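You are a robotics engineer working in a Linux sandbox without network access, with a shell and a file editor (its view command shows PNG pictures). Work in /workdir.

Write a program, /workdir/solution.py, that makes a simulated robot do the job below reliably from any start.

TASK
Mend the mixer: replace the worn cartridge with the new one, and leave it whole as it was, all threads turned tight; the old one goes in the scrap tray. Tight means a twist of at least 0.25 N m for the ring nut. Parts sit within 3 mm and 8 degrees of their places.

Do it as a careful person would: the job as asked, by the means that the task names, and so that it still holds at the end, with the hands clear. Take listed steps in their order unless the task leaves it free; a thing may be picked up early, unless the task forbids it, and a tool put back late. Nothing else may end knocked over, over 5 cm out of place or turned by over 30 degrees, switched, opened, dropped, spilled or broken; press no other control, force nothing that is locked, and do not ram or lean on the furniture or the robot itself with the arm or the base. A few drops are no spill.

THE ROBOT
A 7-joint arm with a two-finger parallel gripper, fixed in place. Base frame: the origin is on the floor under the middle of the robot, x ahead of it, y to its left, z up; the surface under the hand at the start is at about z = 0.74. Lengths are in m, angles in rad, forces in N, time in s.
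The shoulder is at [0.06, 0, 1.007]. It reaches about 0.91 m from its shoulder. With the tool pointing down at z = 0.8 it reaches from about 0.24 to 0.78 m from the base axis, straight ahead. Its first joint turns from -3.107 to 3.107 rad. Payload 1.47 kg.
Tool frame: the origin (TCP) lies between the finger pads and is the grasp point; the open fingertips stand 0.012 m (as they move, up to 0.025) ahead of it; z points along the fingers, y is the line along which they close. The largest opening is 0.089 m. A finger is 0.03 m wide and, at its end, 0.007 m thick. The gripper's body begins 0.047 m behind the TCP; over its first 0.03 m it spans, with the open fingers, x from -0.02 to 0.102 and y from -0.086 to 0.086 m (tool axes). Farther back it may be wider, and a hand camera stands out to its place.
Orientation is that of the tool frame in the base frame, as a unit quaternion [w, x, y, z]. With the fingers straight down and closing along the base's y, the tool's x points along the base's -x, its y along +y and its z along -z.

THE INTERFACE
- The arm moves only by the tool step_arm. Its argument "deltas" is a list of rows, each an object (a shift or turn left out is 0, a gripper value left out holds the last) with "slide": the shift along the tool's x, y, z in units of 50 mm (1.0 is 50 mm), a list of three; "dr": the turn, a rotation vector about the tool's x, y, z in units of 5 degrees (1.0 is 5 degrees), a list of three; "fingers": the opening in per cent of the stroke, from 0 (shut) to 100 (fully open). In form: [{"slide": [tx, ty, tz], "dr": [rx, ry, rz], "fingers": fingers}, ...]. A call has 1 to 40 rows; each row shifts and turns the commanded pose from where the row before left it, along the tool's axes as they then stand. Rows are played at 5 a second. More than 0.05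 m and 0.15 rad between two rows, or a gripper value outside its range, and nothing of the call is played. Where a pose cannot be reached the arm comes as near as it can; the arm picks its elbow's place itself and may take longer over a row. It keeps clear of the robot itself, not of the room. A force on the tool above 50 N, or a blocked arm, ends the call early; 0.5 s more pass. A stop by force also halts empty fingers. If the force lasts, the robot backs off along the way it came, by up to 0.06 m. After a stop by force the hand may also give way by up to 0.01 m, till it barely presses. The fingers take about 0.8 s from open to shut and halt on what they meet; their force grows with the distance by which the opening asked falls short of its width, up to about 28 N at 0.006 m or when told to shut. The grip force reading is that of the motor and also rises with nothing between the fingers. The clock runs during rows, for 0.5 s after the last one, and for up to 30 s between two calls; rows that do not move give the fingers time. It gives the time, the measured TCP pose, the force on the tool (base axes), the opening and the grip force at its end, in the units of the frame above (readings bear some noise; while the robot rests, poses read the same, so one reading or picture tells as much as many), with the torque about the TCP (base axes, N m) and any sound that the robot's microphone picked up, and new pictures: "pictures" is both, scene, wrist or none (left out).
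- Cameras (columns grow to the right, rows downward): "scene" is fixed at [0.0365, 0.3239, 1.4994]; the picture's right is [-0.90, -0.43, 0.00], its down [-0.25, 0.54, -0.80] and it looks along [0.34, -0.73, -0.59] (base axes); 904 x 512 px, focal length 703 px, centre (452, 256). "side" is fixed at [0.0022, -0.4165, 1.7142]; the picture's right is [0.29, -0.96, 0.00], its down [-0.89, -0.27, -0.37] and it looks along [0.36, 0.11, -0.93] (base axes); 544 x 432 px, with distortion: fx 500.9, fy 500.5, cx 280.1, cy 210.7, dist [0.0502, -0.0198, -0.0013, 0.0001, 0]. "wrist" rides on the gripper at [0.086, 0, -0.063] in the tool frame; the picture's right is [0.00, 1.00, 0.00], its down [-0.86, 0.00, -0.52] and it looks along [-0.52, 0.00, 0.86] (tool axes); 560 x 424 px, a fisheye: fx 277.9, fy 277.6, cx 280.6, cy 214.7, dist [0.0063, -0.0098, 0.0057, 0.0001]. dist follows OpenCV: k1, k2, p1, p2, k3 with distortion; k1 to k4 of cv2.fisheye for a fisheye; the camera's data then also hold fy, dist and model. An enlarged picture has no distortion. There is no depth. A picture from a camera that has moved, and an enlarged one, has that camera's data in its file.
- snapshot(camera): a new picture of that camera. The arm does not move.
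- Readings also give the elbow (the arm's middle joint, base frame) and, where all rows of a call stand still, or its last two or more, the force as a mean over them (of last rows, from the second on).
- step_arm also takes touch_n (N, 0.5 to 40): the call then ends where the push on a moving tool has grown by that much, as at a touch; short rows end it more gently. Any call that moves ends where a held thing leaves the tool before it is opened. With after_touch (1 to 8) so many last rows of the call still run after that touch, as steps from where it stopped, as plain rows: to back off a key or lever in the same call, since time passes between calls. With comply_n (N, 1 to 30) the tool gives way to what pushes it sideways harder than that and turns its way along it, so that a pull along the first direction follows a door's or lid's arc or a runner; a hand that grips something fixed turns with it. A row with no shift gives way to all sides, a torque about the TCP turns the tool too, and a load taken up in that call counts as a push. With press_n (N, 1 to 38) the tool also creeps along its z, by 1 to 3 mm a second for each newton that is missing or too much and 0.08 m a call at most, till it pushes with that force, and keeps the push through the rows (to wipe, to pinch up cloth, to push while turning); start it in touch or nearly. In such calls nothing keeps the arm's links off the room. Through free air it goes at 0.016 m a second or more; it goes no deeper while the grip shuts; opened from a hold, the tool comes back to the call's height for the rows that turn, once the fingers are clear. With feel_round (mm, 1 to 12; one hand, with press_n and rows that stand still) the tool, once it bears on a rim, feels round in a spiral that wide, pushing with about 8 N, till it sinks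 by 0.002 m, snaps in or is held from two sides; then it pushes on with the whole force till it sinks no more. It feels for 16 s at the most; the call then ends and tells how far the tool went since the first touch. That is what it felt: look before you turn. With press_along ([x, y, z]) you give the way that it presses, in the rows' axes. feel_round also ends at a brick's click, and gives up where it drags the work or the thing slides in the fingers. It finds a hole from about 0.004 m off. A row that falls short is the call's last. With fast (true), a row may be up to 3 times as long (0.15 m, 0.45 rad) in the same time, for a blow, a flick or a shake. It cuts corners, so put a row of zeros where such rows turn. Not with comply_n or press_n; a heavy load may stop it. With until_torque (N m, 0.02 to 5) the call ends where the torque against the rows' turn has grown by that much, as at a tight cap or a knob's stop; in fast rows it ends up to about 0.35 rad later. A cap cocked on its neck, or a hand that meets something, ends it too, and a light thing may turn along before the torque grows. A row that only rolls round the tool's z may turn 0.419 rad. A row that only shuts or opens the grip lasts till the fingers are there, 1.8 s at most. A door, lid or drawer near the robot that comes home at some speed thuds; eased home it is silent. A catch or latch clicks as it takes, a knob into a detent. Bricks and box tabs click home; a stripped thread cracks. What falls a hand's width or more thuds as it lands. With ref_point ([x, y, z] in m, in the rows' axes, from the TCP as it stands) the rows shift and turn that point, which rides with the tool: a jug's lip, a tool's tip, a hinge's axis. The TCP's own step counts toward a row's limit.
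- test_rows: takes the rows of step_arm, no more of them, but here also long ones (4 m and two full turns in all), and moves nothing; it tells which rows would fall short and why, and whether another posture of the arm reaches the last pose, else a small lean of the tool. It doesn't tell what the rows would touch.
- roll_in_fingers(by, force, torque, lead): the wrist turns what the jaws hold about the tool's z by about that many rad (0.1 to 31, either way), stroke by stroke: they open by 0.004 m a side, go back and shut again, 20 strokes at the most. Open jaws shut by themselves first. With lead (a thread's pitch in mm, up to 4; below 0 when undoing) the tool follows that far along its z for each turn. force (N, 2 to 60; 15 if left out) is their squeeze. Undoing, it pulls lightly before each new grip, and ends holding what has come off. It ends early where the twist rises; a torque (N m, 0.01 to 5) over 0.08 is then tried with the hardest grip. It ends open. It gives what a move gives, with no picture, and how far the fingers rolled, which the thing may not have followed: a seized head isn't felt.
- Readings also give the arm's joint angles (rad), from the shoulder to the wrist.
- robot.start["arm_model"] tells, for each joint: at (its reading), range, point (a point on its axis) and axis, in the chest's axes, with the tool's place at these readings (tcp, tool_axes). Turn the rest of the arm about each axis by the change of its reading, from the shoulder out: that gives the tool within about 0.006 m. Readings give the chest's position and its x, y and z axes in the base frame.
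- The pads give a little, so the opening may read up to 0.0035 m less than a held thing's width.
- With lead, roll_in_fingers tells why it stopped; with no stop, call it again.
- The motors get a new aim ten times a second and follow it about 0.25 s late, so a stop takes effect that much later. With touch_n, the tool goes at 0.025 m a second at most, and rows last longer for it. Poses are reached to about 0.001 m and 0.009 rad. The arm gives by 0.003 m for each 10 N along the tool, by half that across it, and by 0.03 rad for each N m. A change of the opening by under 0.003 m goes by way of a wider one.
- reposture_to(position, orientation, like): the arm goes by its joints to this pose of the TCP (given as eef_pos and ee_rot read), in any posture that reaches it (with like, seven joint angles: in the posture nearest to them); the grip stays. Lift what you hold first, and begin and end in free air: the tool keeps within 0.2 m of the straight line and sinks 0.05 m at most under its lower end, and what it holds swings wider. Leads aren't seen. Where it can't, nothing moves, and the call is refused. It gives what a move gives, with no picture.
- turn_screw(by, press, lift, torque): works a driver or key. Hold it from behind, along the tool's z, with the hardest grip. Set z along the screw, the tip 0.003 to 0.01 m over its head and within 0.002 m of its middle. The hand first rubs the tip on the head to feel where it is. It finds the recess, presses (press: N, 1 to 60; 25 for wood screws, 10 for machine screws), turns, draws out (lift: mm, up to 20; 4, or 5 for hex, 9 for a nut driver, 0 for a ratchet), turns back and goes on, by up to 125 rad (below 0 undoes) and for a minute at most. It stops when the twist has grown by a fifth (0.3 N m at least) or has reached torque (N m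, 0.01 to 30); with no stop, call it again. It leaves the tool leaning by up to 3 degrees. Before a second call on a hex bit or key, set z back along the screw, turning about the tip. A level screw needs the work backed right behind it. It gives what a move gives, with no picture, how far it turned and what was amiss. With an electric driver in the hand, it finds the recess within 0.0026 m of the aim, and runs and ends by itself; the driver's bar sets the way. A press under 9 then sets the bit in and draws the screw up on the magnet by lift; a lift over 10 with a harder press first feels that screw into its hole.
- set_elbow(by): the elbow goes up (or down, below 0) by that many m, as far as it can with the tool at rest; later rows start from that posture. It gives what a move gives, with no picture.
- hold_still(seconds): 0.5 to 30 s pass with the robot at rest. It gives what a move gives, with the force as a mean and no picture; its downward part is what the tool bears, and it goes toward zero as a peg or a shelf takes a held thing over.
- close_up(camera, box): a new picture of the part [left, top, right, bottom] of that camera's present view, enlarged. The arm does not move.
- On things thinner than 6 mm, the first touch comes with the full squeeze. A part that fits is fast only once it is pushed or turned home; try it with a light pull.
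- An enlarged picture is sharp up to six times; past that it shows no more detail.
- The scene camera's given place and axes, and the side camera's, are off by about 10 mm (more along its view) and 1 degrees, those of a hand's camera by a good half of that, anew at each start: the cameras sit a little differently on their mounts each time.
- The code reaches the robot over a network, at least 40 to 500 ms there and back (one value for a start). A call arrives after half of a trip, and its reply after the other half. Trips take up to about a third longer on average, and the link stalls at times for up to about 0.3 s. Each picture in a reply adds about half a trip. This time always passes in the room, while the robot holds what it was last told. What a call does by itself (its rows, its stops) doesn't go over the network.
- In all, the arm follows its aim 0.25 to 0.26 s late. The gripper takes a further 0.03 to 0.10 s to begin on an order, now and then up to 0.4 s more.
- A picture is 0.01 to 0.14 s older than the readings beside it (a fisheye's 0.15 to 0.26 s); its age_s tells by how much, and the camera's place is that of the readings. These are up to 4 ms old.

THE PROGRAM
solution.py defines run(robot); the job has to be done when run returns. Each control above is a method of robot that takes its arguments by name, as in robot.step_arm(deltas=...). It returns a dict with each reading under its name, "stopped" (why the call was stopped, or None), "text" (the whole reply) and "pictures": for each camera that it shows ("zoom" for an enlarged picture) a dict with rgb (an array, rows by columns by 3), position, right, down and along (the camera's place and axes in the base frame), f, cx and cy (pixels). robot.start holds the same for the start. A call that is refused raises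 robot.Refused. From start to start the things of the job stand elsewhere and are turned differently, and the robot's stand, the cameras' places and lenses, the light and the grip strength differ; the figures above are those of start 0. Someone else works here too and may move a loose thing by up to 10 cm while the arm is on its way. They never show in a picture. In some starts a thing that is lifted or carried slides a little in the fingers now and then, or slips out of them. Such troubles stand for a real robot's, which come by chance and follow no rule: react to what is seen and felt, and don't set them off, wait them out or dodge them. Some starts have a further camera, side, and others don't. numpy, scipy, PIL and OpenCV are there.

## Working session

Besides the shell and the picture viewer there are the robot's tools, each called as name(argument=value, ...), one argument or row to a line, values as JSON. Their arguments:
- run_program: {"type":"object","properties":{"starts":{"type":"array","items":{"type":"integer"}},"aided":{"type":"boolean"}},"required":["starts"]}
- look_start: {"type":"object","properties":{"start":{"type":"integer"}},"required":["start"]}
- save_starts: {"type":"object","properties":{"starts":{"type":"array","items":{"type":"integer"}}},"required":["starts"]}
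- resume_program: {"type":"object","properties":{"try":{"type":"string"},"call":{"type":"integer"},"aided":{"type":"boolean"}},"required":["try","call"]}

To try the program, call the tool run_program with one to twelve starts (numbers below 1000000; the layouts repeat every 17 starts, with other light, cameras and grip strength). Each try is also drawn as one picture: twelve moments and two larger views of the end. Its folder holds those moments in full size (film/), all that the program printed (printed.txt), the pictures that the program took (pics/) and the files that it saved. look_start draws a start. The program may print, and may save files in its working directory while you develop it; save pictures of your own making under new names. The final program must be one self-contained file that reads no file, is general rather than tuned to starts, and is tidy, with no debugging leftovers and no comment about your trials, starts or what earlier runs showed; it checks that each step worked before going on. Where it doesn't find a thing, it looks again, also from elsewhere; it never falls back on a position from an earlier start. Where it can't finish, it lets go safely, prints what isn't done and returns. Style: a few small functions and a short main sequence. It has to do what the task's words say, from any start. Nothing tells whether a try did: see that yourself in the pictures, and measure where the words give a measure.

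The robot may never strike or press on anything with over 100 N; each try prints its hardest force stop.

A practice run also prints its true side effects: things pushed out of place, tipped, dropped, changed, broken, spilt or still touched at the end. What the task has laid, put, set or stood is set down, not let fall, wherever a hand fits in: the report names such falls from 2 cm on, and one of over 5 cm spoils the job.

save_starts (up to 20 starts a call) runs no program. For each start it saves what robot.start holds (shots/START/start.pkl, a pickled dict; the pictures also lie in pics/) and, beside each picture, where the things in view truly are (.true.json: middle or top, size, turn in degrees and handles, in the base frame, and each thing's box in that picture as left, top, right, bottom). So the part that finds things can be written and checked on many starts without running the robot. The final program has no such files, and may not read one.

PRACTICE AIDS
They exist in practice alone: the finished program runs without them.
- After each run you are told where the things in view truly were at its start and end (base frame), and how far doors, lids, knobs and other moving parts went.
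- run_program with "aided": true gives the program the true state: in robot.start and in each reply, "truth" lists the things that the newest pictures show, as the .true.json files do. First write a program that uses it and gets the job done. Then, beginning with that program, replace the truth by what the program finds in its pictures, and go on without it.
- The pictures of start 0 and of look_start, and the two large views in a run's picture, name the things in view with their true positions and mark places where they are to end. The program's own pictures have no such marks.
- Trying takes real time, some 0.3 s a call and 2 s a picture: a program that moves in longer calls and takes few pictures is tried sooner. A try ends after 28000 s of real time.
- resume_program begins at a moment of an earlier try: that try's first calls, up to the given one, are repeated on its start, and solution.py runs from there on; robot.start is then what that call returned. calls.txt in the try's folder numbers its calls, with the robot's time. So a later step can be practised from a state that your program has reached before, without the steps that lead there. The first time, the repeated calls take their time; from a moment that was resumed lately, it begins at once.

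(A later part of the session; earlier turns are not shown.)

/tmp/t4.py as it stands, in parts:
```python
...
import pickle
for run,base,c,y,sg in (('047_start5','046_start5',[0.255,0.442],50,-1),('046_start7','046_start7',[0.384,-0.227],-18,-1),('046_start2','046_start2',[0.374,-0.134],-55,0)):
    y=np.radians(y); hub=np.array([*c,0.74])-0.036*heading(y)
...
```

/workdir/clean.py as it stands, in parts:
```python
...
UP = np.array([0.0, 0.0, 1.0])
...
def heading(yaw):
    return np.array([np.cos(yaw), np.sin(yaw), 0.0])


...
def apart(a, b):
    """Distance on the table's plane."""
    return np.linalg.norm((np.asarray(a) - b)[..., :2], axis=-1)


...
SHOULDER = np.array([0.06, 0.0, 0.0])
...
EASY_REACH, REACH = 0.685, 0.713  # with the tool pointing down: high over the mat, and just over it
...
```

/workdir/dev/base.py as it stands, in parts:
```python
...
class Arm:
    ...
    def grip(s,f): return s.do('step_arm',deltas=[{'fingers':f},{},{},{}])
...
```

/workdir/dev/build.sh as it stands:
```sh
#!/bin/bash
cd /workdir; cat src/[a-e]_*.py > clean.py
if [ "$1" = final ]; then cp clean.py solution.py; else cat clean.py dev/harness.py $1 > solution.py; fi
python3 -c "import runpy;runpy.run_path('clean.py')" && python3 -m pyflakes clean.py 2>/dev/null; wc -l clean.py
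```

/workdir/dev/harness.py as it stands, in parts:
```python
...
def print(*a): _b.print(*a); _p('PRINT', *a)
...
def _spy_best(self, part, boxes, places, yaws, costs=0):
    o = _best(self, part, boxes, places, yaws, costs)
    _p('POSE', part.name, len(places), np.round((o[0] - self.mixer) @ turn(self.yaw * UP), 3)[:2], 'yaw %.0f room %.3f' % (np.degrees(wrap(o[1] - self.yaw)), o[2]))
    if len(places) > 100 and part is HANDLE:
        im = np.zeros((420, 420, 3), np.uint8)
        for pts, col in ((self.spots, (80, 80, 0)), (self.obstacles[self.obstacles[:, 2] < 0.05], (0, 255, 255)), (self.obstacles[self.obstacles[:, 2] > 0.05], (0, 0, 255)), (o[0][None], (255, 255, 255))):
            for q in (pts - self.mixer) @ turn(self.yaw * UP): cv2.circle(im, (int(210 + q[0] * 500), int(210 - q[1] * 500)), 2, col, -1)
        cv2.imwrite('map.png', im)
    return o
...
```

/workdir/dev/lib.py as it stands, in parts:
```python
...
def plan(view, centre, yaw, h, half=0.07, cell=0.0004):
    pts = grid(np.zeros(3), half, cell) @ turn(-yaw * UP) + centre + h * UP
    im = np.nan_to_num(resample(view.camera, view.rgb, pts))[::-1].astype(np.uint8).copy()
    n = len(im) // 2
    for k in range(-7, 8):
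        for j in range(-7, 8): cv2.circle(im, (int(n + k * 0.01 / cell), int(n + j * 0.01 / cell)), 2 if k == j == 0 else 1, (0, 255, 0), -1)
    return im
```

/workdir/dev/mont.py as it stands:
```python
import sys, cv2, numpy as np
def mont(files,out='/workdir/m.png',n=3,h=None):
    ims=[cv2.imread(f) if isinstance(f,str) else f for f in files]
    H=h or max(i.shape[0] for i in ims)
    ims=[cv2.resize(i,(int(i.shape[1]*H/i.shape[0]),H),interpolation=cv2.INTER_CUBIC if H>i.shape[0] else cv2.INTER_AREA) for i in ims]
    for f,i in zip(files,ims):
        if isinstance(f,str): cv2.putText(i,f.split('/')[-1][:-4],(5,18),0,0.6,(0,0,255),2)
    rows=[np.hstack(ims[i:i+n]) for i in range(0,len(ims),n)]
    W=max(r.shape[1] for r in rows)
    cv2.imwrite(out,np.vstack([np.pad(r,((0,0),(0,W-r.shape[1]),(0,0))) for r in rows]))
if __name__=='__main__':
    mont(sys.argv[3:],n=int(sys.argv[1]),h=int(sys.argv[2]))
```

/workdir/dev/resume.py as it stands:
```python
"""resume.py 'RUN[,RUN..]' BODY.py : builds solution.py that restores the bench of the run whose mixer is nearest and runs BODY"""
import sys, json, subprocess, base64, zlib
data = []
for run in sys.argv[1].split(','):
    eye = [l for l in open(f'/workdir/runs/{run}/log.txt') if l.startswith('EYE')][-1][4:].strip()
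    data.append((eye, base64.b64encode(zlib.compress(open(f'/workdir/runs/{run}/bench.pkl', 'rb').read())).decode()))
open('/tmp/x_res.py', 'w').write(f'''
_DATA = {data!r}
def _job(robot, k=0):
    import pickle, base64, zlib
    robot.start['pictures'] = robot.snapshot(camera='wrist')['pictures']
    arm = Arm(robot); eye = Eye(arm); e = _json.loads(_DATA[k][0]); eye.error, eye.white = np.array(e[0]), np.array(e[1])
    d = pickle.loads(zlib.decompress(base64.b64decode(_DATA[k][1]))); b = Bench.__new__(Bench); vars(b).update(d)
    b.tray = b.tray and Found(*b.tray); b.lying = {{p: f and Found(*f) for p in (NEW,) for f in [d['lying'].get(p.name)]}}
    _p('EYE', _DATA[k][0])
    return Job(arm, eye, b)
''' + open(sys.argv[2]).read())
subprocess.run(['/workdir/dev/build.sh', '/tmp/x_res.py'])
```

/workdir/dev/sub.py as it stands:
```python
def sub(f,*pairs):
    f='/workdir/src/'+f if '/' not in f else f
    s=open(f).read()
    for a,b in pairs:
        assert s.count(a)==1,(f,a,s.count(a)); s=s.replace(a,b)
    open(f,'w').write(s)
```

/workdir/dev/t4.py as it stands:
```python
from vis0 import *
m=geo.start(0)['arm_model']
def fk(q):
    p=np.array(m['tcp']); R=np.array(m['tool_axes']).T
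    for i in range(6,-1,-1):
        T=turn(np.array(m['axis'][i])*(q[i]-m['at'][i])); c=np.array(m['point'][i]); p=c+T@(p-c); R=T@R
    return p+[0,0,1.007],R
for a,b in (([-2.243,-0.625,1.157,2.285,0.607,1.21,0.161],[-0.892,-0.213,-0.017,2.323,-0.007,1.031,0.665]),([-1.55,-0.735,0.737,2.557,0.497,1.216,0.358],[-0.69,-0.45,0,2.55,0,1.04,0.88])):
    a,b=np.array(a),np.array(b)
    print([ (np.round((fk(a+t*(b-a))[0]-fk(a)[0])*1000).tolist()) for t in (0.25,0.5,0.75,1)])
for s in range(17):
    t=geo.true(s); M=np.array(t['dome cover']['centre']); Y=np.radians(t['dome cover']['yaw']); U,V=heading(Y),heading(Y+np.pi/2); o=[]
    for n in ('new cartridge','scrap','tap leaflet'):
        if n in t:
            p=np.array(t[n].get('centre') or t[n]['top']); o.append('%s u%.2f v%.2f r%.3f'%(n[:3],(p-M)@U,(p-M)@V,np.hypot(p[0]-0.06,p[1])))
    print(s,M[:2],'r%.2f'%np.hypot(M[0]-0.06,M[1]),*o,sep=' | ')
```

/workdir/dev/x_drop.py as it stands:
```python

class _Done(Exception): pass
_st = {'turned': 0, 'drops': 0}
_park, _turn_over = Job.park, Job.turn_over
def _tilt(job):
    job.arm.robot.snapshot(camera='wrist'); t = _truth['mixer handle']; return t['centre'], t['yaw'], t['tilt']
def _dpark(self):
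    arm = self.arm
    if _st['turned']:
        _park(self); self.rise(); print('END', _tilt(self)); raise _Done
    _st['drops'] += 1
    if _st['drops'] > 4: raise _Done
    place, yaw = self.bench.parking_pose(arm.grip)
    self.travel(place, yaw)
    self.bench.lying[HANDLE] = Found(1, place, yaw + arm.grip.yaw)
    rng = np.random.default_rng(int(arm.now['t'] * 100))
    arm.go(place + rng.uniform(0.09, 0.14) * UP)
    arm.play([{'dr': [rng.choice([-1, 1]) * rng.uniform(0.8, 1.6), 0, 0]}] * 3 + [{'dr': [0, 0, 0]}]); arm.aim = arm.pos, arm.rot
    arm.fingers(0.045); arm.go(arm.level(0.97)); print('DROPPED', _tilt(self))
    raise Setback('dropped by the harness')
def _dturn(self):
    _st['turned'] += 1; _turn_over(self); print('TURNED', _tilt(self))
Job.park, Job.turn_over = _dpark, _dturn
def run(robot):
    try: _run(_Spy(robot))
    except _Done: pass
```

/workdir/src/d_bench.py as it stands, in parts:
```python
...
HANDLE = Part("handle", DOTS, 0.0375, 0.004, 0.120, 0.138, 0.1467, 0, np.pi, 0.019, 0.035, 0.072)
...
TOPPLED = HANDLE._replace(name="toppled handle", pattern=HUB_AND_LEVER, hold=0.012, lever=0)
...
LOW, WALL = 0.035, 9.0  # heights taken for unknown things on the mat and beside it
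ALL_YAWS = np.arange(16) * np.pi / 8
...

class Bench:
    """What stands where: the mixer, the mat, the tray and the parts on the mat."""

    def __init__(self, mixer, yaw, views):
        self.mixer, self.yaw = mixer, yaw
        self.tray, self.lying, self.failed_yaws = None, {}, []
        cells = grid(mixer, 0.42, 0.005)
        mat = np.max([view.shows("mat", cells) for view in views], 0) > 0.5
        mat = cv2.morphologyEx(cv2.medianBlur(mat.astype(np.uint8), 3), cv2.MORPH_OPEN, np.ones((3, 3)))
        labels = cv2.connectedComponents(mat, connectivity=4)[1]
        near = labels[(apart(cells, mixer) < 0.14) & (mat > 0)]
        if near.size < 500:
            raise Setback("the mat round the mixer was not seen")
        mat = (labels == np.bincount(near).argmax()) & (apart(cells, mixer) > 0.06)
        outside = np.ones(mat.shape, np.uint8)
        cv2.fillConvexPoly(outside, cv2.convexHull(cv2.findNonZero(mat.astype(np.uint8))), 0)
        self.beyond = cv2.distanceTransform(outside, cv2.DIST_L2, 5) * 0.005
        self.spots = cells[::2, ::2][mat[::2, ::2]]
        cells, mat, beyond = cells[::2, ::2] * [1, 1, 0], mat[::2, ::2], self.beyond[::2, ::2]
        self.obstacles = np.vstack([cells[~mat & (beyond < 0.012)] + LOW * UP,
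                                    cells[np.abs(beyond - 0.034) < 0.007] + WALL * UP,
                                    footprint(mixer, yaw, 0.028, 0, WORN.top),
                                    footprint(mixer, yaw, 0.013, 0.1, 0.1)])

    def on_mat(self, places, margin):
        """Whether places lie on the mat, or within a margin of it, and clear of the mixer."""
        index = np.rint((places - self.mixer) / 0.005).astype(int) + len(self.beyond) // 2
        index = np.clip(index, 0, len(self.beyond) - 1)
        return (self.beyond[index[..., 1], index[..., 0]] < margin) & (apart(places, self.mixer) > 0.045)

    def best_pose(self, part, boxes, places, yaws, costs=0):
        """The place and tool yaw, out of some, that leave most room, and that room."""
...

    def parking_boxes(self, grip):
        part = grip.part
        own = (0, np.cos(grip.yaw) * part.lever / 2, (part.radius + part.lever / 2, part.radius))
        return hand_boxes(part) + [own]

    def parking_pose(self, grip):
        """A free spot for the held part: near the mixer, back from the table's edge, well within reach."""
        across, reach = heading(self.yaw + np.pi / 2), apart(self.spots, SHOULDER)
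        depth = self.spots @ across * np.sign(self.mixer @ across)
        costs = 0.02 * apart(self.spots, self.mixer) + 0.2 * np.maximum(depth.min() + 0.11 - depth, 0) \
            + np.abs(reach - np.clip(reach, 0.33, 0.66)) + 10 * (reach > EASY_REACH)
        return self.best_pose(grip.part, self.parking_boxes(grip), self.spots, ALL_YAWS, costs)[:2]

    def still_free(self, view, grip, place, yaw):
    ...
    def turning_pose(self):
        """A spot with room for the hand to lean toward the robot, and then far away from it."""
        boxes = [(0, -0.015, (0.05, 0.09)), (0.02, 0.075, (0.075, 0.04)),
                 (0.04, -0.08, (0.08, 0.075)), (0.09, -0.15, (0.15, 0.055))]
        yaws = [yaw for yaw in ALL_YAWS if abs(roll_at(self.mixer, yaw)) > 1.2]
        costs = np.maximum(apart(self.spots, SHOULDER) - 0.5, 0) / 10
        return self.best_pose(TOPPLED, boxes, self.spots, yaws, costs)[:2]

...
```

```bash
cd /workdir && cat > /tmp/e9.py <<'E'
exec(open('/workdir/dev/sub.py').read())
sub('d_bench.py',('''        self.obstacles = np.vstack([cells[~mat & (beyond < 0.012)] + LOW * UP,
                                    cells[np.abs(beyond - 0.034) < 0.007] + WALL * UP,
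''','''        walls = (np.abs(beyond - 0.034) < 0.007) & (self.depth(cells) > -0.018)  # the robot's side is open
        self.obstacles = np.vstack([cells[~mat & (beyond < 0.012)] + LOW * UP, cells[walls] + WALL * UP,
'''),
('''    def on_mat(self''','''    def depth(self, places):
        """How far places lie behind the edge of the mat that faces the robot."""
        across = heading(self.yaw + np.pi / 2)
        across *= np.sign(self.mixer @ across)
        return places @ across - (self.spots @ across).min()

    def on_mat(self'''),
('''        """A free spot for the held part: near the mixer, back from the table's edge, well within reach."""
        across, reach = heading(self.yaw + np.pi / 2), apart(self.spots, SHOULDER)
        depth = self.spots @ across * np.sign(self.mixer @ across)
        costs = 0.02 * apart(self.spots, self.mixer) + 0.2 * np.maximum(depth.min() + 0.11 - depth, 0) \\
            + np.abs(reach - np.clip(reach, 0.33, 0.66)) + 10 * (reach > EASY_REACH)
        return self.best_pose(grip.part, self.parking_boxes(grip), self.spots, ALL_YAWS, costs)[:2]
''','''        """A free spot for the held part."""
        return self.best_pose(grip.part, self.parking_boxes(grip), self.spots, ALL_YAWS, self.spot_costs(0.66))[:2]
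'''),
('''    def parking_boxes(''','''    def spot_costs(self, farthest):
        """Spots are better near the mixer, back from the table's edge, and well within reach."""
        reach = apart(self.spots, SHOULDER)
        return 0.02 * apart(self.spots, self.mixer) + 0.2 * np.maximum(0.11 - self.depth(self.spots), 0) \\
            + np.abs(reach - np.clip(reach, 0.33, farthest)) + 10 * (reach > EASY_REACH)

    def parking_boxes('''),
('''(0, -0.015, (0.05, 0.09)), (0.02, 0.075, (0.075, 0.04)),''','''(0, -0.01, (0.045, 0.085)), (0.04, 0.075, (0.075, 0.04)),'''),
('''        costs = np.maximum(apart(self.spots, SHOULDER) - 0.5, 0) / 10
        return self.best_pose(TOPPLED, boxes, self.spots, yaws, costs)[:2]''','''        return self.best_pose(TOPPLED, boxes, self.spots, yaws, self.spot_costs(0.55))[:2]'''))
sub('/tmp/t4.py',("    out=[]\n","    out=[]; b.obstacles=b.obstacles[(b.obstacles[:,2]<5)|(b.depth(b.obstacles)>-0.018)]\n"),("for run,base,c,y,sg in (","for run,base,c,y,sg in () and ("))
E
python3 /tmp/e9.py; dev/build.sh final; python3 /tmp/t4.py
```

```text
1046 clean.py
start212 | [-0.13 -0.15] yaw -90 room -0.015 reach 0.45 | [-0.02 -0.13] yaw 135 room -0.000 reach 0.53
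start237 | [-0.13 -0.1 ] yaw -90 room -0.015 reach 0.43 | [ 0.12 -0.18] yaw -113 room -0.005 reach 0.62
start238 | [-0.06 -0.16] yaw -67 room -0.003 reach 0.30 | [-0.05 -0.13] yaw 135 room -0.000 reach 0.33
start239 | [-0.11 -0.12] yaw -90 room 0.007 reach 0.47 | [-0.11 -0.12] yaw -90 room 0.007 reach 0.47
start240 | [-0.12 -0.11] yaw -90 room -0.005 reach 0.30 | [-0.1  -0.11] yaw 135 room -0.002 reach 0.31
start241 | [ 0.1  -0.15] yaw 136 room -0.009 reach 0.59 | [ 0.1  -0.15] yaw 136 room -0.007 reach 0.59
start242 | [ 0.02 -0.12] yaw 135 room 0.000 reach 0.49 | [ 0.02 -0.12] yaw 135 room 0.000 reach 0.49
start243 | [-0.08 -0.13] yaw 135 room 0.002 reach 0.44 | [-0.06 -0.14] yaw -180 room 0.005 reach 0.44
start244 | [-0.12 -0.12] yaw -90 room -0.005 reach 0.39 | [-0.1  -0.11] yaw 113 room 0.003 reach 0.41
start245 | [-0.11 -0.13] yaw -90 room 0.005 reach 0.35 | [-0.11 -0.13] yaw -90 room 0.005 reach 0.35
start247 | [-0.12 -0.19] yaw -90 room -0.005 reach 0.35 | [-0.12 -0.19] yaw -90 room -0.005 reach 0.35
start248 | [-0.11 -0.12] yaw -89 room 0.005 reach 0.44 | [-0.11 -0.12] yaw -89 room 0.005 reach 0.44
start11 | [-0.13 -0.18] yaw 112 room -0.010 reach 0.39 | [-0.06 -0.16] yaw 112 room 0.007 reach 0.46
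start3 | [ 0.1  -0.15] yaw 135 room -0.013 reach 0.59 | [ 0.17 -0.2 ] yaw -90 room -0.006 reach 0.61
start2 | [-0.12 -0.12] yaw -90 room -0.005 reach 0.29 | [-0.1  -0.11] yaw 135 room -0.002 reach 0.31
start5 | [-0.08 -0.13] yaw 135 room 0.002 reach 0.44 | [-0.06 -0.14] yaw -180 room 0.005 reach 0.44
start7 | [-0.11 -0.12] yaw -89 room 0.007 reach 0.36 | [ 0.02 -0.13] yaw 136 room 0.007 reach 0.46
```

```bash
cd /workdir && cat > /tmp/e10.py <<'E'
exec(open('/workdir/dev/sub.py').read())
sub('d_bench.py',('''        outside = np.ones(mat.shape, np.uint8)
        cv2.fillConvexPoly(outside, cv2.convexHull(cv2.findNonZero(mat.astype(np.uint8))), 0)
        self.beyond = cv2.distanceTransform(outside, cv2.DIST_L2, 5) * 0.005
        self.spots = cells[::2, ::2][mat[::2, ::2]]
        cells, mat, beyond = cells[::2, ::2] * [1, 1, 0], mat[::2, ::2], self.beyond[::2, ::2]
        walls = (np.abs(beyond - 0.034) < 0.007) & (self.depth(cells) > -0.018)  # the robot's side is open
        self.obstacles = np.vstack([cells[~mat & (beyond < 0.012)] + LOW * UP, cells[walls] + WALL * UP,
''','''        self.beyond = beyond_hull(mat, np.zeros(2)) * 0.005
        walls = np.abs(beyond_hull(mat, -len(mat) * self.away[:2]) * 0.005 - 0.034) < 0.007  # open toward the robot
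        cells, mat, beyond, walls = (plan[::2, ::2] for plan in (cells, mat, self.beyond, walls))
        self.spots, cells = cells[mat], cells * [1, 1, 0]
        self.obstacles = np.vstack([cells[~mat & (beyond < 0.012)] + LOW * UP, cells[walls] + WALL * UP,
'''),
('''        self.mixer, self.yaw = mixer, yaw
''','''        self.mixer, self.yaw = mixer, yaw
        self.away = heading(yaw + np.pi / 2) * np.sign(mixer @ heading(yaw + np.pi / 2))  # across the table
'''),
('''    def depth(self, places):
        """How far places lie behind the edge of the mat that faces the robot."""
        across = heading(self.yaw + np.pi / 2)
        across *= np.sign(self.mixer @ across)
        return places @ across - (self.spots @ across).min()

''',''),
('''        reach = apart(self.spots, SHOULDER)
        return 0.02 * apart(self.spots, self.mixer) + 0.2 * np.maximum(0.11 - self.depth(self.spots), 0) \\''',
'''        reach, depth = apart(self.spots, SHOULDER), self.spots @ self.away
        return 0.02 * apart(self.spots, self.mixer) + 0.2 * np.maximum(depth.min() + 0.11 - depth, 0) \\'''),
('''class Bench:''','''def beyond_hull(mask, sweep):
    """How many cells each cell lies outside the convex hull of a mask that is swept along a vector."""
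    points, outside = cv2.findNonZero(mask.astype(np.uint8)), np.ones(mask.shape, np.uint8)
    cv2.fillConvexPoly(outside, cv2.convexHull(np.vstack([points, points + sweep]).astype(np.int32)), 0)
    return cv2.distanceTransform(outside, cv2.DIST_L2, 5)


class Bench:'''))
sub('/workdir/dev/resume.py',("    b.tray =","    b.away = heading(b.yaw + np.pi / 2) * np.sign(b.mixer @ heading(b.yaw + np.pi / 2))\n    b.tray ="))
sub('/workdir/dev/harness.py',("len(places) > 100 and part is HANDLE","len(places) > 100 and part in (HANDLE, TOPPLED)"))
E
python3 /tmp/e10.py; dev/build.sh dev/x_drop.py
```

```text
1046 clean.py
```

run_program(
  starts=[2,7,3,11],
  aided=true,
)

```text
start 2: the program ran to its end; ended at 881 s after 474 calls; force stops 0; side effects: none; picture: runs/051_start2/film.png
truly, at the start (base frame, m): new cartridge middle [0.302, -0.25, 0.777], turned 65.0 degrees; dome cover middle [0.435, -0.265, 0.843], turned -90.0 degrees; mixer handle middle [0.435, -0.301, 0.878], turned -90.0 degrees; scrap top [0.323, -0.363, 0.744], turned 12.0 degrees; scrap tray middle [0.323, -0.363, 0.754], turned 12.0 degrees; carrier handle middle [0.265, -0.027, 0.828], turned -90.0 degrees; tap leaflet middle [0.697, -0.307, 0.873], turned -90.0 degrees
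truly, at the end (base frame, m): new cartridge middle [0.302, -0.25, 0.777], turned 65.0 degrees; dome cover middle [0.435, -0.265, 0.843], turned -90.0 degrees; mixer handle middle [0.292, -0.189, 0.758], turned -106.0 degrees; worn cartridge middle [0.435, -0.265, 0.84], turned -90.0 degrees; scrap top [0.323, -0.363, 0.744], turned 12.0 degrees; scrap tray middle [0.323, -0.363, 0.754], turned 12.0 degrees; tap leaflet middle [0.697, -0.307, 0.873], turned -90.0 degrees; carrier handle middle [0.265, -0.027, 0.828], turned -90.0 degrees; yellow hood middle [0.435, -0.005, 0.763], turned -90.0 degrees; pink hood middle [0.355, -0.005, 0.763], turned -90.0 degrees; green hood middle [0.52, -0.005, 0.763], turned -90.0 degrees; vent insert middle [0.265, 0.043, 0.749], turned -90.0 degrees
DROPPED ([0.509, -0.141, 0.754], -57.0, 90)
Setback: dropped by the harness
TURNED ([0.268, -0.189, 0.754], -87.0, 90)
TURNED ([0.292, -0.189, 0.758], -106.0, 0)
Setback: the toppled handle is no longer where it was
Setback: the handle is not on the mixer
Setback: the toppled handle is no longer where it was
Setback: the handle is not on the mixer
Setback: the toppled handle is no longer where it was
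Not done: take off the handle; take off the dome; unscrew the ring nut; put the worn cartridge in the scrap tray; put in the new cartridge; screw the ring nut tight; put on the dome; put on the handle

start 7: the program ran to its end; ended at 692 s after 401 calls; force stops 0; side effects: none; picture: runs/051_start7/film.png
truly, at the start (base frame, m): new cartridge middle [0.3, -0.529, 0.777], turned -108.0 degrees; dome cover middle [0.435, -0.365, 0.843], turned -90.0 degrees; mixer handle middle [0.435, -0.401, 0.878], turned -90.0 degrees; scrap top [0.476, -0.497, 0.744], turned -154.0 degrees; carrier handle middle [0.265, -0.127, 0.828], turned -90.0 degrees; pink hood middle [0.355, -0.105, 0.763], turned -90.0 degrees; yellow hood middle [0.435, -0.105, 0.763], turned -90.0 degrees; green collar middle [0.36, 0.01, 0.749], turned -90.0 degrees; green hood middle [0.52, -0.105, 0.763], turned -90.0 degrees; vent insert middle [0.265, -0.057, 0.749], turned -90.0 degrees; vent insert middle [0.265, 0.009, 0.749], turned -90.0 degrees; pink collar middle [0.36, 0.095, 0.749], turned -90.0 degrees; vent insert middle [0.265, 0.075, 0.749], turned -90.0 degrees; bottle carrier middle [0.482, 0.095, 0.753], turned -90.0 degrees
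truly, at the end (base frame, m): new cartridge middle [0.3, -0.529, 0.777], turned -108.0 degrees; dome cover middle [0.435, -0.365, 0.843], turned -90.0 degrees; mixer handle middle [0.301, -0.326, 0.754], turned 136.0 degrees; worn cartridge middle [0.435, -0.365, 0.84], turned -90.0 degrees; scrap top [0.476, -0.497, 0.744], turned -154.0 degrees; scrap tray middle [0.476, -0.497, 0.754], turned -154.0 degrees; tap leaflet middle [0.689, -0.37, 0.873], turned -95.0 degrees; carrier handle middle [0.265, -0.127, 0.828], turned -90.0 degrees; yellow hood middle [0.435, -0.105, 0.763], turned -90.0 degrees; pink hood middle [0.355, -0.105, 0.763], turned -90.0 degrees; green hood middle [0.52, -0.105, 0.763], turned -90.0 degrees; vent insert middle [0.265, -0.057, 0.749], turned -90.0 degrees
DROPPED ([0.331, -0.253, 0.753], -1.0, 175)
Setback: dropped by the harness
Setback: the toppled handle slipped out of the fingers
Setback: the handle is not on the mixer
Setback: the toppled handle slipped out of the fingers
Setback: the handle is not on the mixer
TURNED ([0.301, -0.326, 0.754], 136.0, 90)
Setback: the toppled handle is no longer where it was
Not done: take off the handle; take off the dome; unscrew the ring nut; put the worn cartridge in the scrap tray; put in the new cartridge; screw the ring nut tight; put on the dome; put on the handle

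start 3: the program ran to its end; ended at 886 s after 510 calls; force stops 0; side effects: none; picture: runs/051_start3/film.png
truly, at the start (base frame, m): new cartridge middle [0.554, 0.483, 0.777], turned 91.0 degrees; dome cover middle [0.365, 0.585, 0.843], turned 0.0 degrees; mixer handle middle [0.401, 0.585, 0.878], turned 0.0 degrees; scrap top [0.36, 0.434, 0.744], turned -20.0 degrees; carrier handle middle [0.127, 0.415, 0.828], turned 0.0 degrees; scrap tray middle [0.36, 0.434, 0.754], turned -20.0 degrees
truly, at the end (base frame, m): new cartridge middle [0.554, 0.483, 0.777], turned 91.0 degrees; dome cover middle [0.365, 0.585, 0.843], turned 0.0 degrees; mixer handle middle [0.204, 0.431, 0.754], turned -133.0 degrees; worn cartridge middle [0.365, 0.585, 0.84], turned 0.0 degrees; scrap top [0.37, 0.439, 0.744], turned -21.0 degrees; scrap tray middle [0.37, 0.439, 0.754], turned -21.0 degrees; tap leaflet middle [0.385, 0.859, 0.873], turned 1.0 degrees; carrier handle middle [0.127, 0.415, 0.828], turned 0.0 degrees; yellow hood middle [0.097, 0.609, 0.763], turned -15.0 degrees; pink hood middle [0.105, 0.505, 0.763], turned 0.0 degrees; green hood middle [0.105, 0.67, 0.763], turned 0.0 degrees; vent insert middle [0.057, 0.415, 0.749], turned 0.0 degrees
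DROPPED ([0.075, 0.568, 0.753], 167.0, 175)
Setback: dropped by the harness
TURNED ([0.272, 0.402, 0.753], -127.0, 175)
Setback: the fingers met something on their way to the toppled handle
Setback: the handle is not on the mixer
Setback: the fingers met something on their way to the toppled handle
Setback: the handle is not on the mixer
TURNED ([0.204, 0.431, 0.754], -133.0, 90)
Setback: the toppled handle is no longer where it was
Not done: take off the handle; take off the dome; unscrew the ring nut; put the worn cartridge in the scrap tray; put in the new cartridge; screw the ring nut tight; put on the dome; put on the handle

start 11: the program ran to its end; ended at 410 s after 230 calls; force stops 0; side effects: none; picture: runs/051_start11/film.png
truly, at the start (base frame, m): new cartridge middle [0.321, -0.361, 0.777], turned -68.0 degrees; dome cover middle [0.435, -0.465, 0.843], turned -90.0 degrees; mixer handle middle [0.435, -0.501, 0.878], turned -90.0 degrees; scrap top [0.295, -0.555, 0.744], turned -163.0 degrees; carrier handle middle [0.265, -0.227, 0.828], turned -90.0 degrees; pink hood middle [0.355, -0.205, 0.763], turned -90.0 degrees; scrap tray middle [0.295, -0.555, 0.754], turned -163.0 degrees; yellow hood middle [0.435, -0.205, 0.763], turned -90.0 degrees; vent insert middle [0.265, -0.157, 0.749], turned -90.0 degrees; green hood middle [0.52, -0.205, 0.763], turned -90.0 degrees; vent insert middle [0.265, -0.091, 0.749], turned -90.0 degrees
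truly, at the end (base frame, m): new cartridge middle [0.322, -0.364, 0.777], turned -68.0 degrees; dome cover middle [0.435, -0.465, 0.843], turned -90.0 degrees; mixer handle middle [0.438, -0.334, 0.758], turned 180.0 degrees; worn cartridge middle [0.435, -0.465, 0.84], turned -90.0 degrees; scrap top [0.295, -0.555, 0.744], turned -163.0 degrees; yellow hood middle [0.435, -0.205, 0.763], turned -90.0 degrees; green hood middle [0.538, -0.181, 0.763], turned -70.0 degrees; pink hood middle [0.355, -0.205, 0.763], turned -90.0 degrees; carrier handle middle [0.266, -0.22, 0.828], turned -87.0 degrees; tap leaflet middle [0.713, -0.467, 0.873], turned -105.0 degrees; green collar middle [0.36, -0.09, 0.749], turned -90.0 degrees; vent insert middle [0.265, -0.157, 0.749], turned -90.0 degrees; scrap tray middle [0.295, -0.555, 0.754], turned -163.0 degrees; vent insert middle [0.265, -0.091, 0.749], turned -90.0 degrees; bottle carrier middle [0.483, -0.005, 0.753], turned -90.0 degrees; pink collar middle [0.36, -0.005, 0.749], turned -90.0 degrees
DROPPED ([0.538, -0.216, 0.754], 45.0, 90)
Setback: dropped by the harness
TURNED ([0.263, -0.285, 0.758], 99.0, 0)
END ([0.438, -0.334, 0.758], 180.0, 0)
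```

```bash
cd /workdir && cat > dev/rl.sh <<'E'
grep -v "^PIC" runs/$1/log.txt | awk '/DROPPED|^EYE.*resume/{f=1} f' | grep -v "none $\|>scan\|>travel\|feel_top\|recover\|FEEL" | sed 's/pick_from_mat>visit>//; s/turn_over/TO/; s/pick_from_mat/pick/; s/stopped in.*\(force on\|left the\).*/STOP \1/; s/ j [-0-9. ]*/ /; s/ T [-0-9.]* / /; s/step //' | cut -c1-135
E
chmod +x dev/rl.sh; dev/rl.sh 051_start2 | awk 'NR<=3 || /PRINT|FIND|POSE|STOP/' | head -40; echo; dev/rl.sh 051_start7 | head -60
```

```text
PRINT DROPPED ([0.509, -0.141, 0.754], -57.0, 90)
PRINT Setback: dropped by the harness
  #65 pick t116 [0.3957, -0.1066, 0.9696] y-89.7 F [-1.0, 0.4, 0.1] o 0.0558 
POSE handle 1 [-0.16  -0.039] yaw -0 room 0.016
FIND 124 toppled reach 0.250 0.61 [ 0.507  -0.1049  0.7401] 
POSE toppled handle 1 [-0.16   0.073] yaw -66 room -0.027
FIND 128 toppled reach 0.110 0.81 [ 0.5055 -0.1009  0.7401] 
FIND 131 toppled reach 0.015 0.75 [ 0.5065 -0.1017  0.7401] 
POSE toppled handle 1455 [-0.121 -0.119] yaw -90 room -0.005
  #142 TO>set_down touch_n t260 [0.3139, -0.1454, 0.7766] y-179.9 F [-0.9, -0.4, 0.6] o 0.0382 STOP force on
  #154 TO touch_n t285 [0.3056, -0.1452, 0.7665] y179.7 F [-0.1, -0.2, 0.0] o 0.038 STOP force on
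PRINT TURNED ([0.268, -0.189, 0.754], -87.0, 90)
FIND 210 toppled reach 0.250 0.63 [ 0.284  -0.1584  0.7401] 
POSE toppled handle 1 [-0.108 -0.15 ] yaw 84 room 0.006
FIND 214 toppled reach 0.110 0.71 [ 0.2837 -0.1559  0.7401] 
FIND 217 toppled reach 0.015 0.61 [ 0.2835 -0.1564  0.7401] 
POSE toppled handle 1455 [-0.121 -0.119] yaw -90 room -0.005
  #225 TO>set_down touch_n t419 [0.317, -0.145, 0.7835] y0.0 F [-0.2, -0.7, -0.2] o 0.0367 STOP force on
  #239 TO touch_n t452 [0.3052, -0.1452, 0.7667] y-179.9 F [0.5, -0.2, 0.0] o 0.0379 STOP force on
PRINT TURNED ([0.292, -0.189, 0.758], -106.0, 0)
FIND 295 toppled reach 0.250 0.68 [ 0.3005 -0.1559  0.7401] 
POSE toppled handle 1 [-0.11  -0.134] yaw 67 room 0.008
FIND 304 toppled reach 0.250 0.66 [ 0.3002 -0.1557  0.7401] 
POSE toppled handle 1 [-0.11  -0.134] yaw 68 room 0.009
FIND 308 toppled reach 0.110 0.65 [ 0.3015 -0.1554  0.7401] 
PRINT Setback: the toppled handle is no longer where it was
PRINT Setback: the handle is not on the mixer
FIND 375 toppled reach 0.250 0.63 [ 0.3    -0.1559  0.7401] 
POSE toppled handle 1 [-0.11  -0.134] yaw 68 room 0.008
FIND 384 toppled reach 0.250 0.67 [ 0.3005 -0.1559  0.7401] 
POSE toppled handle 1 [-0.11  -0.134] yaw 67 room 0.008
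FIND 388 toppled reach 0.110 0.62 [ 0.3015 -0.1554  0.7401] 
PRINT Setback: the toppled handle is no longer where it was
PRINT Setback: the handle is not on the mixer
FIND 455 toppled reach 0.250 0.68 [ 0.3005 -0.1562  0.7401] 
POSE toppled handle 1 [-0.11  -0.134] yaw 67 room 0.008
FIND 464 toppled reach 0.250 0.68 [ 0.3    -0.1559  0.7401] 
POSE toppled handle 1 [-0.11  -0.134] yaw 68 room 0.008
FIND 468 toppled reach 0.110 0.66 [ 0.3015 -0.1554  0.7401] 
PRINT Setback: the toppled handle is no longer where it was

PRINT DROPPED ([0.331, -0.253, 0.753], -1.0, 175)
PRINT Setback: dropped by the harness
  #68 pick t118 [0.313, -0.2452, 0.9708] y-45.2 F [-0.1, -0.9, -0.5] o 0.0556 
POSE handle 1 [-0.119 -0.121] yaw 45 room 0.017
  #70 pick>visit t120 [0.3145, -0.2447, 0.9599] y-45.2 F [0.1, -0.1, 0.1] o 0.0556 
  #118 TO>pick t179 [0.5031, -0.3807, 1.0225] y166.6 F [-1.3, 1.1, 0.8] o 0.0556 
FIND 123 toppled reach 0.260 0.71 [ 0.2947 -0.2505  0.7399] 
POSE toppled handle 1 [-0.113 -0.141] yaw -180 room 0.005
  #126 TO>pick>visit t203 [0.2941, -0.2493, 0.959] y89.4 F [-0.7, 0.3, 0.1] o 0.0556 
FIND 127 toppled reach 0.110 0.72 [ 0.2937 -0.2535  0.7399] 
  #128 TO>pick t213 [0.294, -0.2513, 0.8306] y89.4 F [-0.2, 0.6, -0.8] o 0.0556 
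  #129 TO>pick t214 [0.2937, -0.2513, 0.8309] y89.4 F [-0.6, 0.4, -0.1] o 0.0556 
FIND 130 toppled reach 0.015 0.72 [ 0.2932 -0.2522  0.7399] 
  #131 TO>pick>grasp t224 [0.2938, -0.2518, 0.7972] y87.1 F [-0.5, 0.1, -0.1] o 0.0556 
  #132 TO>pick>grasp t224 [0.2932, -0.2539, 0.7982] y87.1 F [-0.1, 0.3, 0.1] o 0.0556 
  #133 TO>pick>grasp t225 [0.2933, -0.2537, 0.7982] y87.2 F [0.5, -0.7, 0.5] o 0.0556 
  #134 TO>pick>grasp t226 [0.2938, -0.2522, 0.7985] y87.2 F [0.1, 0.2, -0.3] o 0.0556 
  #135 TO>pick>grasp touch_n t228 [0.2938, -0.2532, 0.7763] y87.1 F [-0.3, 0.1, 0.7] o 0.0556 
  #136 TO>pick>grasp t229 [0.2936, -0.2537, 0.7774] y87.1 F [-0.9, -0.4, 2.4] o 0.039 
  #137 TO>pick>lift t231 [0.2932, -0.2528, 0.7891] y87.2 F [-0.1, 0.2, -0.3] o 0.0382 
  #138 TO>pick>lift t234 [0.2943, -0.253, 0.9604] y87.2 F [0.5, 0.1, -1.0] o 0.0382 
POSE toppled handle 1545 [ 0.011 -0.13 ] yaw 136 room 0.007
PRINT Setback: the toppled handle slipped out of the fingers
PRINT Setback: the handle is not on the mixer
  #152 pick t265 [0.4336, -0.3651, 0.9598] y-90.2 F [0.5, -1.0, 0.4] o 0.0559 
  #198 TO>pick t321 [0.5021, -0.3796, 1.0192] y167.0 F [-0.5, -0.4, 0.5] o 0.0559 
FIND 203 toppled reach 0.260 0.69 [ 0.3685 -0.2465  0.7399] 
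POSE toppled handle 1 [-0.118 -0.067] yaw -176 room -0.003
  #207 TO>pick>visit t346 [0.369, -0.2453, 0.9615] y93.5 F [0.3, 0.0, -0.3] o 0.0559 
FIND 208 toppled reach 0.110 0.72 [ 0.367  -0.2492  0.7399] 
  #209 TO>pick t356 [0.3665, -0.2509, 0.8311] y93.5 F [-0.8, -0.1, 0.2] o 0.0559 
  #210 TO>pick t356 [0.3662, -0.2507, 0.8313] y93.5 F [1.2, 1.1, -0.3] o 0.0559 
FIND 211 toppled reach 0.015 0.71 [ 0.366  -0.2477  0.7399] 
  #212 TO>pick>grasp t365 [0.3654, -0.2488, 0.7983] y91.1 F [0.4, 0.4, 0.2] o 0.0559 
  #213 TO>pick>grasp t366 [0.3652, -0.2473, 0.7973] y91.1 F [-0.2, 0.2, 0.4] o 0.0559 
  #214 TO>pick>grasp t367 [0.3665, -0.247, 0.7978] y91.1 F [0.0, 0.6, 0.2] o 0.0559 
  #215 TO>pick>grasp t367 [0.366, -0.2473, 0.7977] y91.1 F [-0.2, -0.2, 0.0] o 0.0559 
  #216 TO>pick>grasp touch_n t369 [0.3665, -0.2483, 0.776] y91.1 F [-1.1, 0.2, 0.3] o 0.0559 
  #217 TO>pick>grasp t371 [0.3672, -0.2485, 0.7766] y91.0 F [0.4, -0.5, 1.8] o 0.0388 
  #218 TO>pick>lift t372 [0.3669, -0.2476, 0.7888] y91.2 F [-0.4, -1.0, -1.4] o 0.0384 
  #219 TO>pick>lift t375 [0.3681, -0.2483, 0.9069] y91.1 F [0.8, 0.6, 1.6] o 0.0002 STOP left the
PRINT Setback: the toppled handle slipped out of the fingers
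PRINT Setback: the handle is not on the mixer
  #234 pick t403 [0.4346, -0.3645, 0.9593] y-90.5 F [0.2, 0.3, 0.4] o 0.0557 
  #280 TO>pick t458 [0.5036, -0.3805, 1.022] y166.8 F [-0.9, 0.8, -0.7] o 0.0557 
FIND 285 toppled reach 0.260 0.72 [ 0.3975 -0.2445  0.7399] 
POSE toppled handle 1 [-0.12  -0.038] yaw -169 room -0.011
  #288 TO>pick>visit t483 [0.3973, -0.2436, 0.9579] y100.1 F [0.6, -0.2, 0.4] o 0.0557 
FIND 289 toppled reach 0.110 0.72 [ 0.3967 -0.2465  0.7399] 
  #290 TO>pick t492 [0.396, -0.2478, 0.8315] y100.2 F [0.8, -0.1, -0.1] o 0.0557 
  #291 TO>pick t493 [0.3956, -0.2478, 0.8314] y100.2 F [-0.4, 0.4, 0.2] o 0.0557 
FIND 292 toppled reach 0.015 0.68 [ 0.3957 -0.246   0.7399] 
  #293 TO>pick>grasp t503 [0.3961, -0.246, 0.7988] y97.4 F [0.4, -0.3, -0.4] o 0.0557 
  #294 TO>pick>grasp touch_n t505 [0.3969, -0.2455, 0.7762] y97.5 F [0.5, -0.9, 0.7] o 0.0557 
  #295 TO>pick>grasp t506 [0.3966, -0.2455, 0.7761] y97.5 F [-0.5, 0.2, 0.4] o 0.0389 
  #296 TO>pick>lift t508 [0.3962, -0.2451, 0.7882] y97.5 F [-0.2, -0.2, -1.2] o 0.0381 
  #297 TO>pick>lift t511 [0.3961, -0.2454, 0.96] y97.5 F [-0.7, 0.6, -1.0] o 0.0381 
POSE toppled handle 1545 [ 0.011 -0.13 ] yaw 136 room 0.007
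  #301 TO>set_down t530 [0.306, -0.3765, 0.7954] y-134.8 F [-0.9, 1.1, -0.9] o 0.0381 
  #302 TO>set_down touch_n t533 [0.3058, -0.3758, 0.7801] y-134.8 F [0.1, 0.4, -0.5] o 0.0381 STOP force on
```

```bash
cd /workdir && cat > dev/picof.py <<'E'
import sys,glob,re
def picof(run,n):
    """file of the picture taken in harness call n"""
    L=[l for l in open(f'/workdir/runs/{run}/log.txt') if l.startswith('PIC')]
    k=[int(re.search(r'"n": (\d+)',l).group(1)) for l in L].index(int(n))
    fs=[f for f in sorted(glob.glob(f'/workdir/runs/{run}/pics/*.png')) if '/000_' not in f]
    return fs[k] if len(fs)==len(L) else (len(fs),len(L))
if __name__=='__main__': print(*[picof(sys.argv[1],n) for n in sys.argv[2:]])
E
for s in 7 3; do grep "toppled reach 0.015 none" runs/051_start$s/log.txt; done; fs="$(ls runs/051_start7/pics/*zoom.png | tail -2) $(ls runs/051_start3/pics/*zoom.png | tail -2) $(ls runs/051_start2/pics/*zoom.png | tail -2) $(python3 dev/picof.py 051_start2 295 304)"; echo $fs; python3 dev/mont.py 4 330 $fs
```

```text
FIND 398 toppled reach 0.015 none 
FIND 507 toppled reach 0.015 none 
runs/051_start7/pics/441_zoom.png runs/051_start7/pics/444_zoom.png runs/051_start3/pics/555_zoom.png runs/051_start3/pics/558_zoom.png runs/051_start2/pics/518_zoom.png runs/051_start2/pics/521_zoom.png /workdir/runs/051_start2/pics/336_wrist.png /workdir/runs/051_start2/pics/346_wrist.png
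```

View /workdir/m.png

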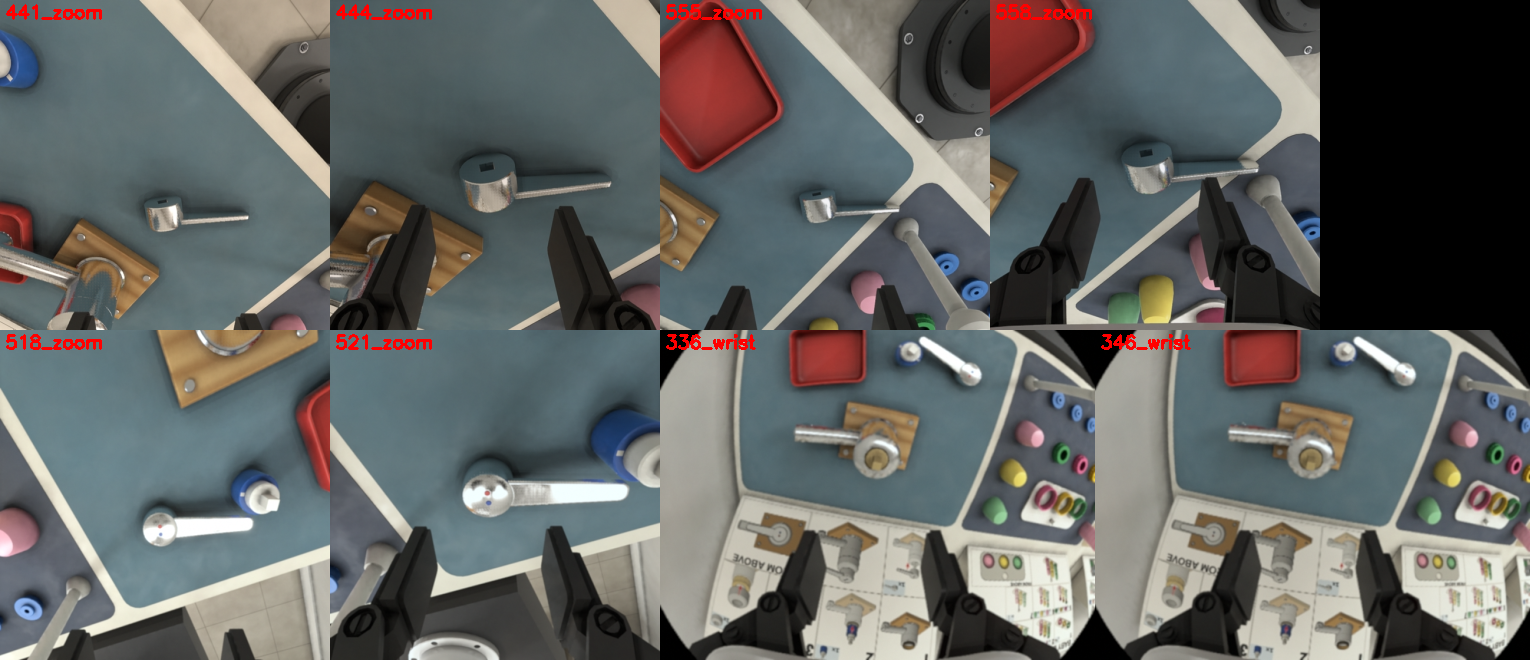

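```bash
cd /workdir && dev/rl.sh 051_start3 | awk '/POSE|PRINT|STOP|TO t|TO touch/' | cut -c1-125 | head -34;  dev/rl.sh 051_start7 | awk '/ TO t|TO touch/' | cut -c1-125 | tail -9
```

```text
PRINT DROPPED ([0.075, 0.568, 0.753], 167.0, 175)
PRINT Setback: dropped by the harness
POSE handle 1 [-0.16 -0.04] yaw 0 room 0.016
POSE toppled handle 1 [-0.247 -0.025] yaw 78 room -0.073
POSE toppled handle 1426 [-0.11 -0.15] yaw 135 room -0.020
  #164 TO>set_down touch_n t286 [0.256, 0.4363, 0.7805] y135.1 F [-0.4, -0.2, -0.9] o 0.0386 STOP force on
  #170 TO t295 [0.2489, 0.4437, 0.8181] y135.0 F [-0.8, 0.2, -0.1] o 0.0555 
  #171 TO t296 [0.248, 0.4423, 0.8169] y135.0 F [0.6, 0.9, 0.2] o 0.0555 
  #172 TO t297 [0.2495, 0.4421, 0.8173] y135.0 F [-0.2, -1.2, -0.1] o 0.0555 
  #173 TO t298 [0.2488, 0.4419, 0.8173] y135.0 F [-0.1, -0.6, -1.2] o 0.0555 
  #174 TO touch_n t301 [0.2499, 0.441, 0.7767] y134.9 F [0.8, -0.6, -0.5] o 0.0555 
  #175 TO t302 [0.2492, 0.4412, 0.7775] y135.2 F [0.4, 0.2, 3.4] o 0.039 
  #176 TO t304 [0.2477, 0.443, 0.7906] y134.9 F [-1.5, 0.4, 3.9] o 0.0098 
  #177 TO t305 [0.2496, 0.4404, 0.7874] y134.9 F [1.4, 0.2, 0.9] o 0.0 STOP left the
  #178 TO touch_n t306 [0.2487, 0.4411, 0.7863] y134.9 F [0.1, -0.2, 0.3] o 0.0 STOP force on
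  #179 TO t308 [0.2484, 0.4412, 0.7863] y134.9 F [-0.2, 0.2, 1.3] o 0.0554 
  #180 TO t311 [0.2677, 0.4232, 0.7902] y135.1 F [-1.1, 0.8, 5.6] o 0.0554 
  #181 TO t313 [0.2671, 0.4234, 0.9593] y134.8 F [-0.2, 0.5, 0.5] o 0.0554 
PRINT TURNED ([0.272, 0.402, 0.753], -127.0, 175)
POSE toppled handle 1 [-0.07  -0.153] yaw 144 room -0.007
  #248 TO>pick>grasp touch_n t425 [0.2963, 0.4348, 0.7887] y144.8 F [-0.9, -0.5, 2.4] o 0.0554 STOP force on
  #249 TO>pick>grasp touch_n t426 [0.2964, 0.4352, 0.7887] y144.7 F [-0.4, -1.6, 2.6] o 0.0554 STOP force on
PRINT Setback: the fingers met something on their way to the toppled handle
PRINT Setback: the handle is not on the mixer
POSE toppled handle 1 [-0.069 -0.153] yaw -37 room -0.008
  #324 TO>pick>grasp touch_n t553 [0.2947, 0.4333, 0.7892] y-37.3 F [-0.5, -1.0, 2.4] o 0.0558 STOP force on
  #325 TO>pick>grasp touch_n t554 [0.2959, 0.4344, 0.7886] y-37.9 F [0.4, 0.0, 0.8] o 0.0558 STOP force on
PRINT Setback: the fingers met something on their way to the toppled handle
PRINT Setback: the handle is not on the mixer
POSE toppled handle 1 [-0.07  -0.153] yaw 143 room -0.008
  #398 TO>pick>grasp touch_n t683 [0.2946, 0.4348, 0.7868] y144.7 F [-0.2, -0.5, -0.7] o 0.056 STOP force on
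POSE toppled handle 1426 [-0.11 -0.15] yaw 135 room -0.020
  #405 TO>set_down touch_n t702 [0.254, 0.4371, 0.7812] y135.3 F [0.2, -0.1, -1.3] o 0.0385 STOP force on
  #411 TO t711 [0.2497, 0.4418, 0.8182] y135.4 F [0.6, -0.7, 1.1] o 0.055 
  #310 TO t549 [0.3112, -0.3689, 0.8178] y45.1 F [0.0, -0.3, -1.0] o 0.0555 
  #311 TO touch_n t552 [0.3104, -0.3687, 0.7777] y45.0 F [-0.1, 0.5, 0.1] o 0.0555 
  #312 TO t553 [0.3106, -0.3686, 0.7779] y45.1 F [0.0, -0.3, 2.5] o 0.0384 
  #313 TO t554 [0.3099, -0.3682, 0.7892] y45.1 F [-0.4, -0.4, -2.2] o 0.0384 
  #314 TO t557 [0.311, -0.3696, 0.7899] y45.0 F [-0.5, -0.4, -1.4] o 0.0384 
  #315 TO touch_n t562 [0.3108, -0.3699, 0.7706] y45.0 F [0.7, -0.3, 0.3] o 0.0384 STOP force on
  #316 TO t563 [0.3108, -0.3699, 0.7706] y45.0 F [0.3, 0.5, -0.6] o 0.0553 
  #317 TO t565 [0.2909, -0.3893, 0.7736] y45.0 F [0.1, 0.2, -0.1] o 0.0553 
  #318 TO t567 [0.29, -0.3903, 0.9602] y45.0 F [0.2, 0.3, 0.3] o 0.0553 
```

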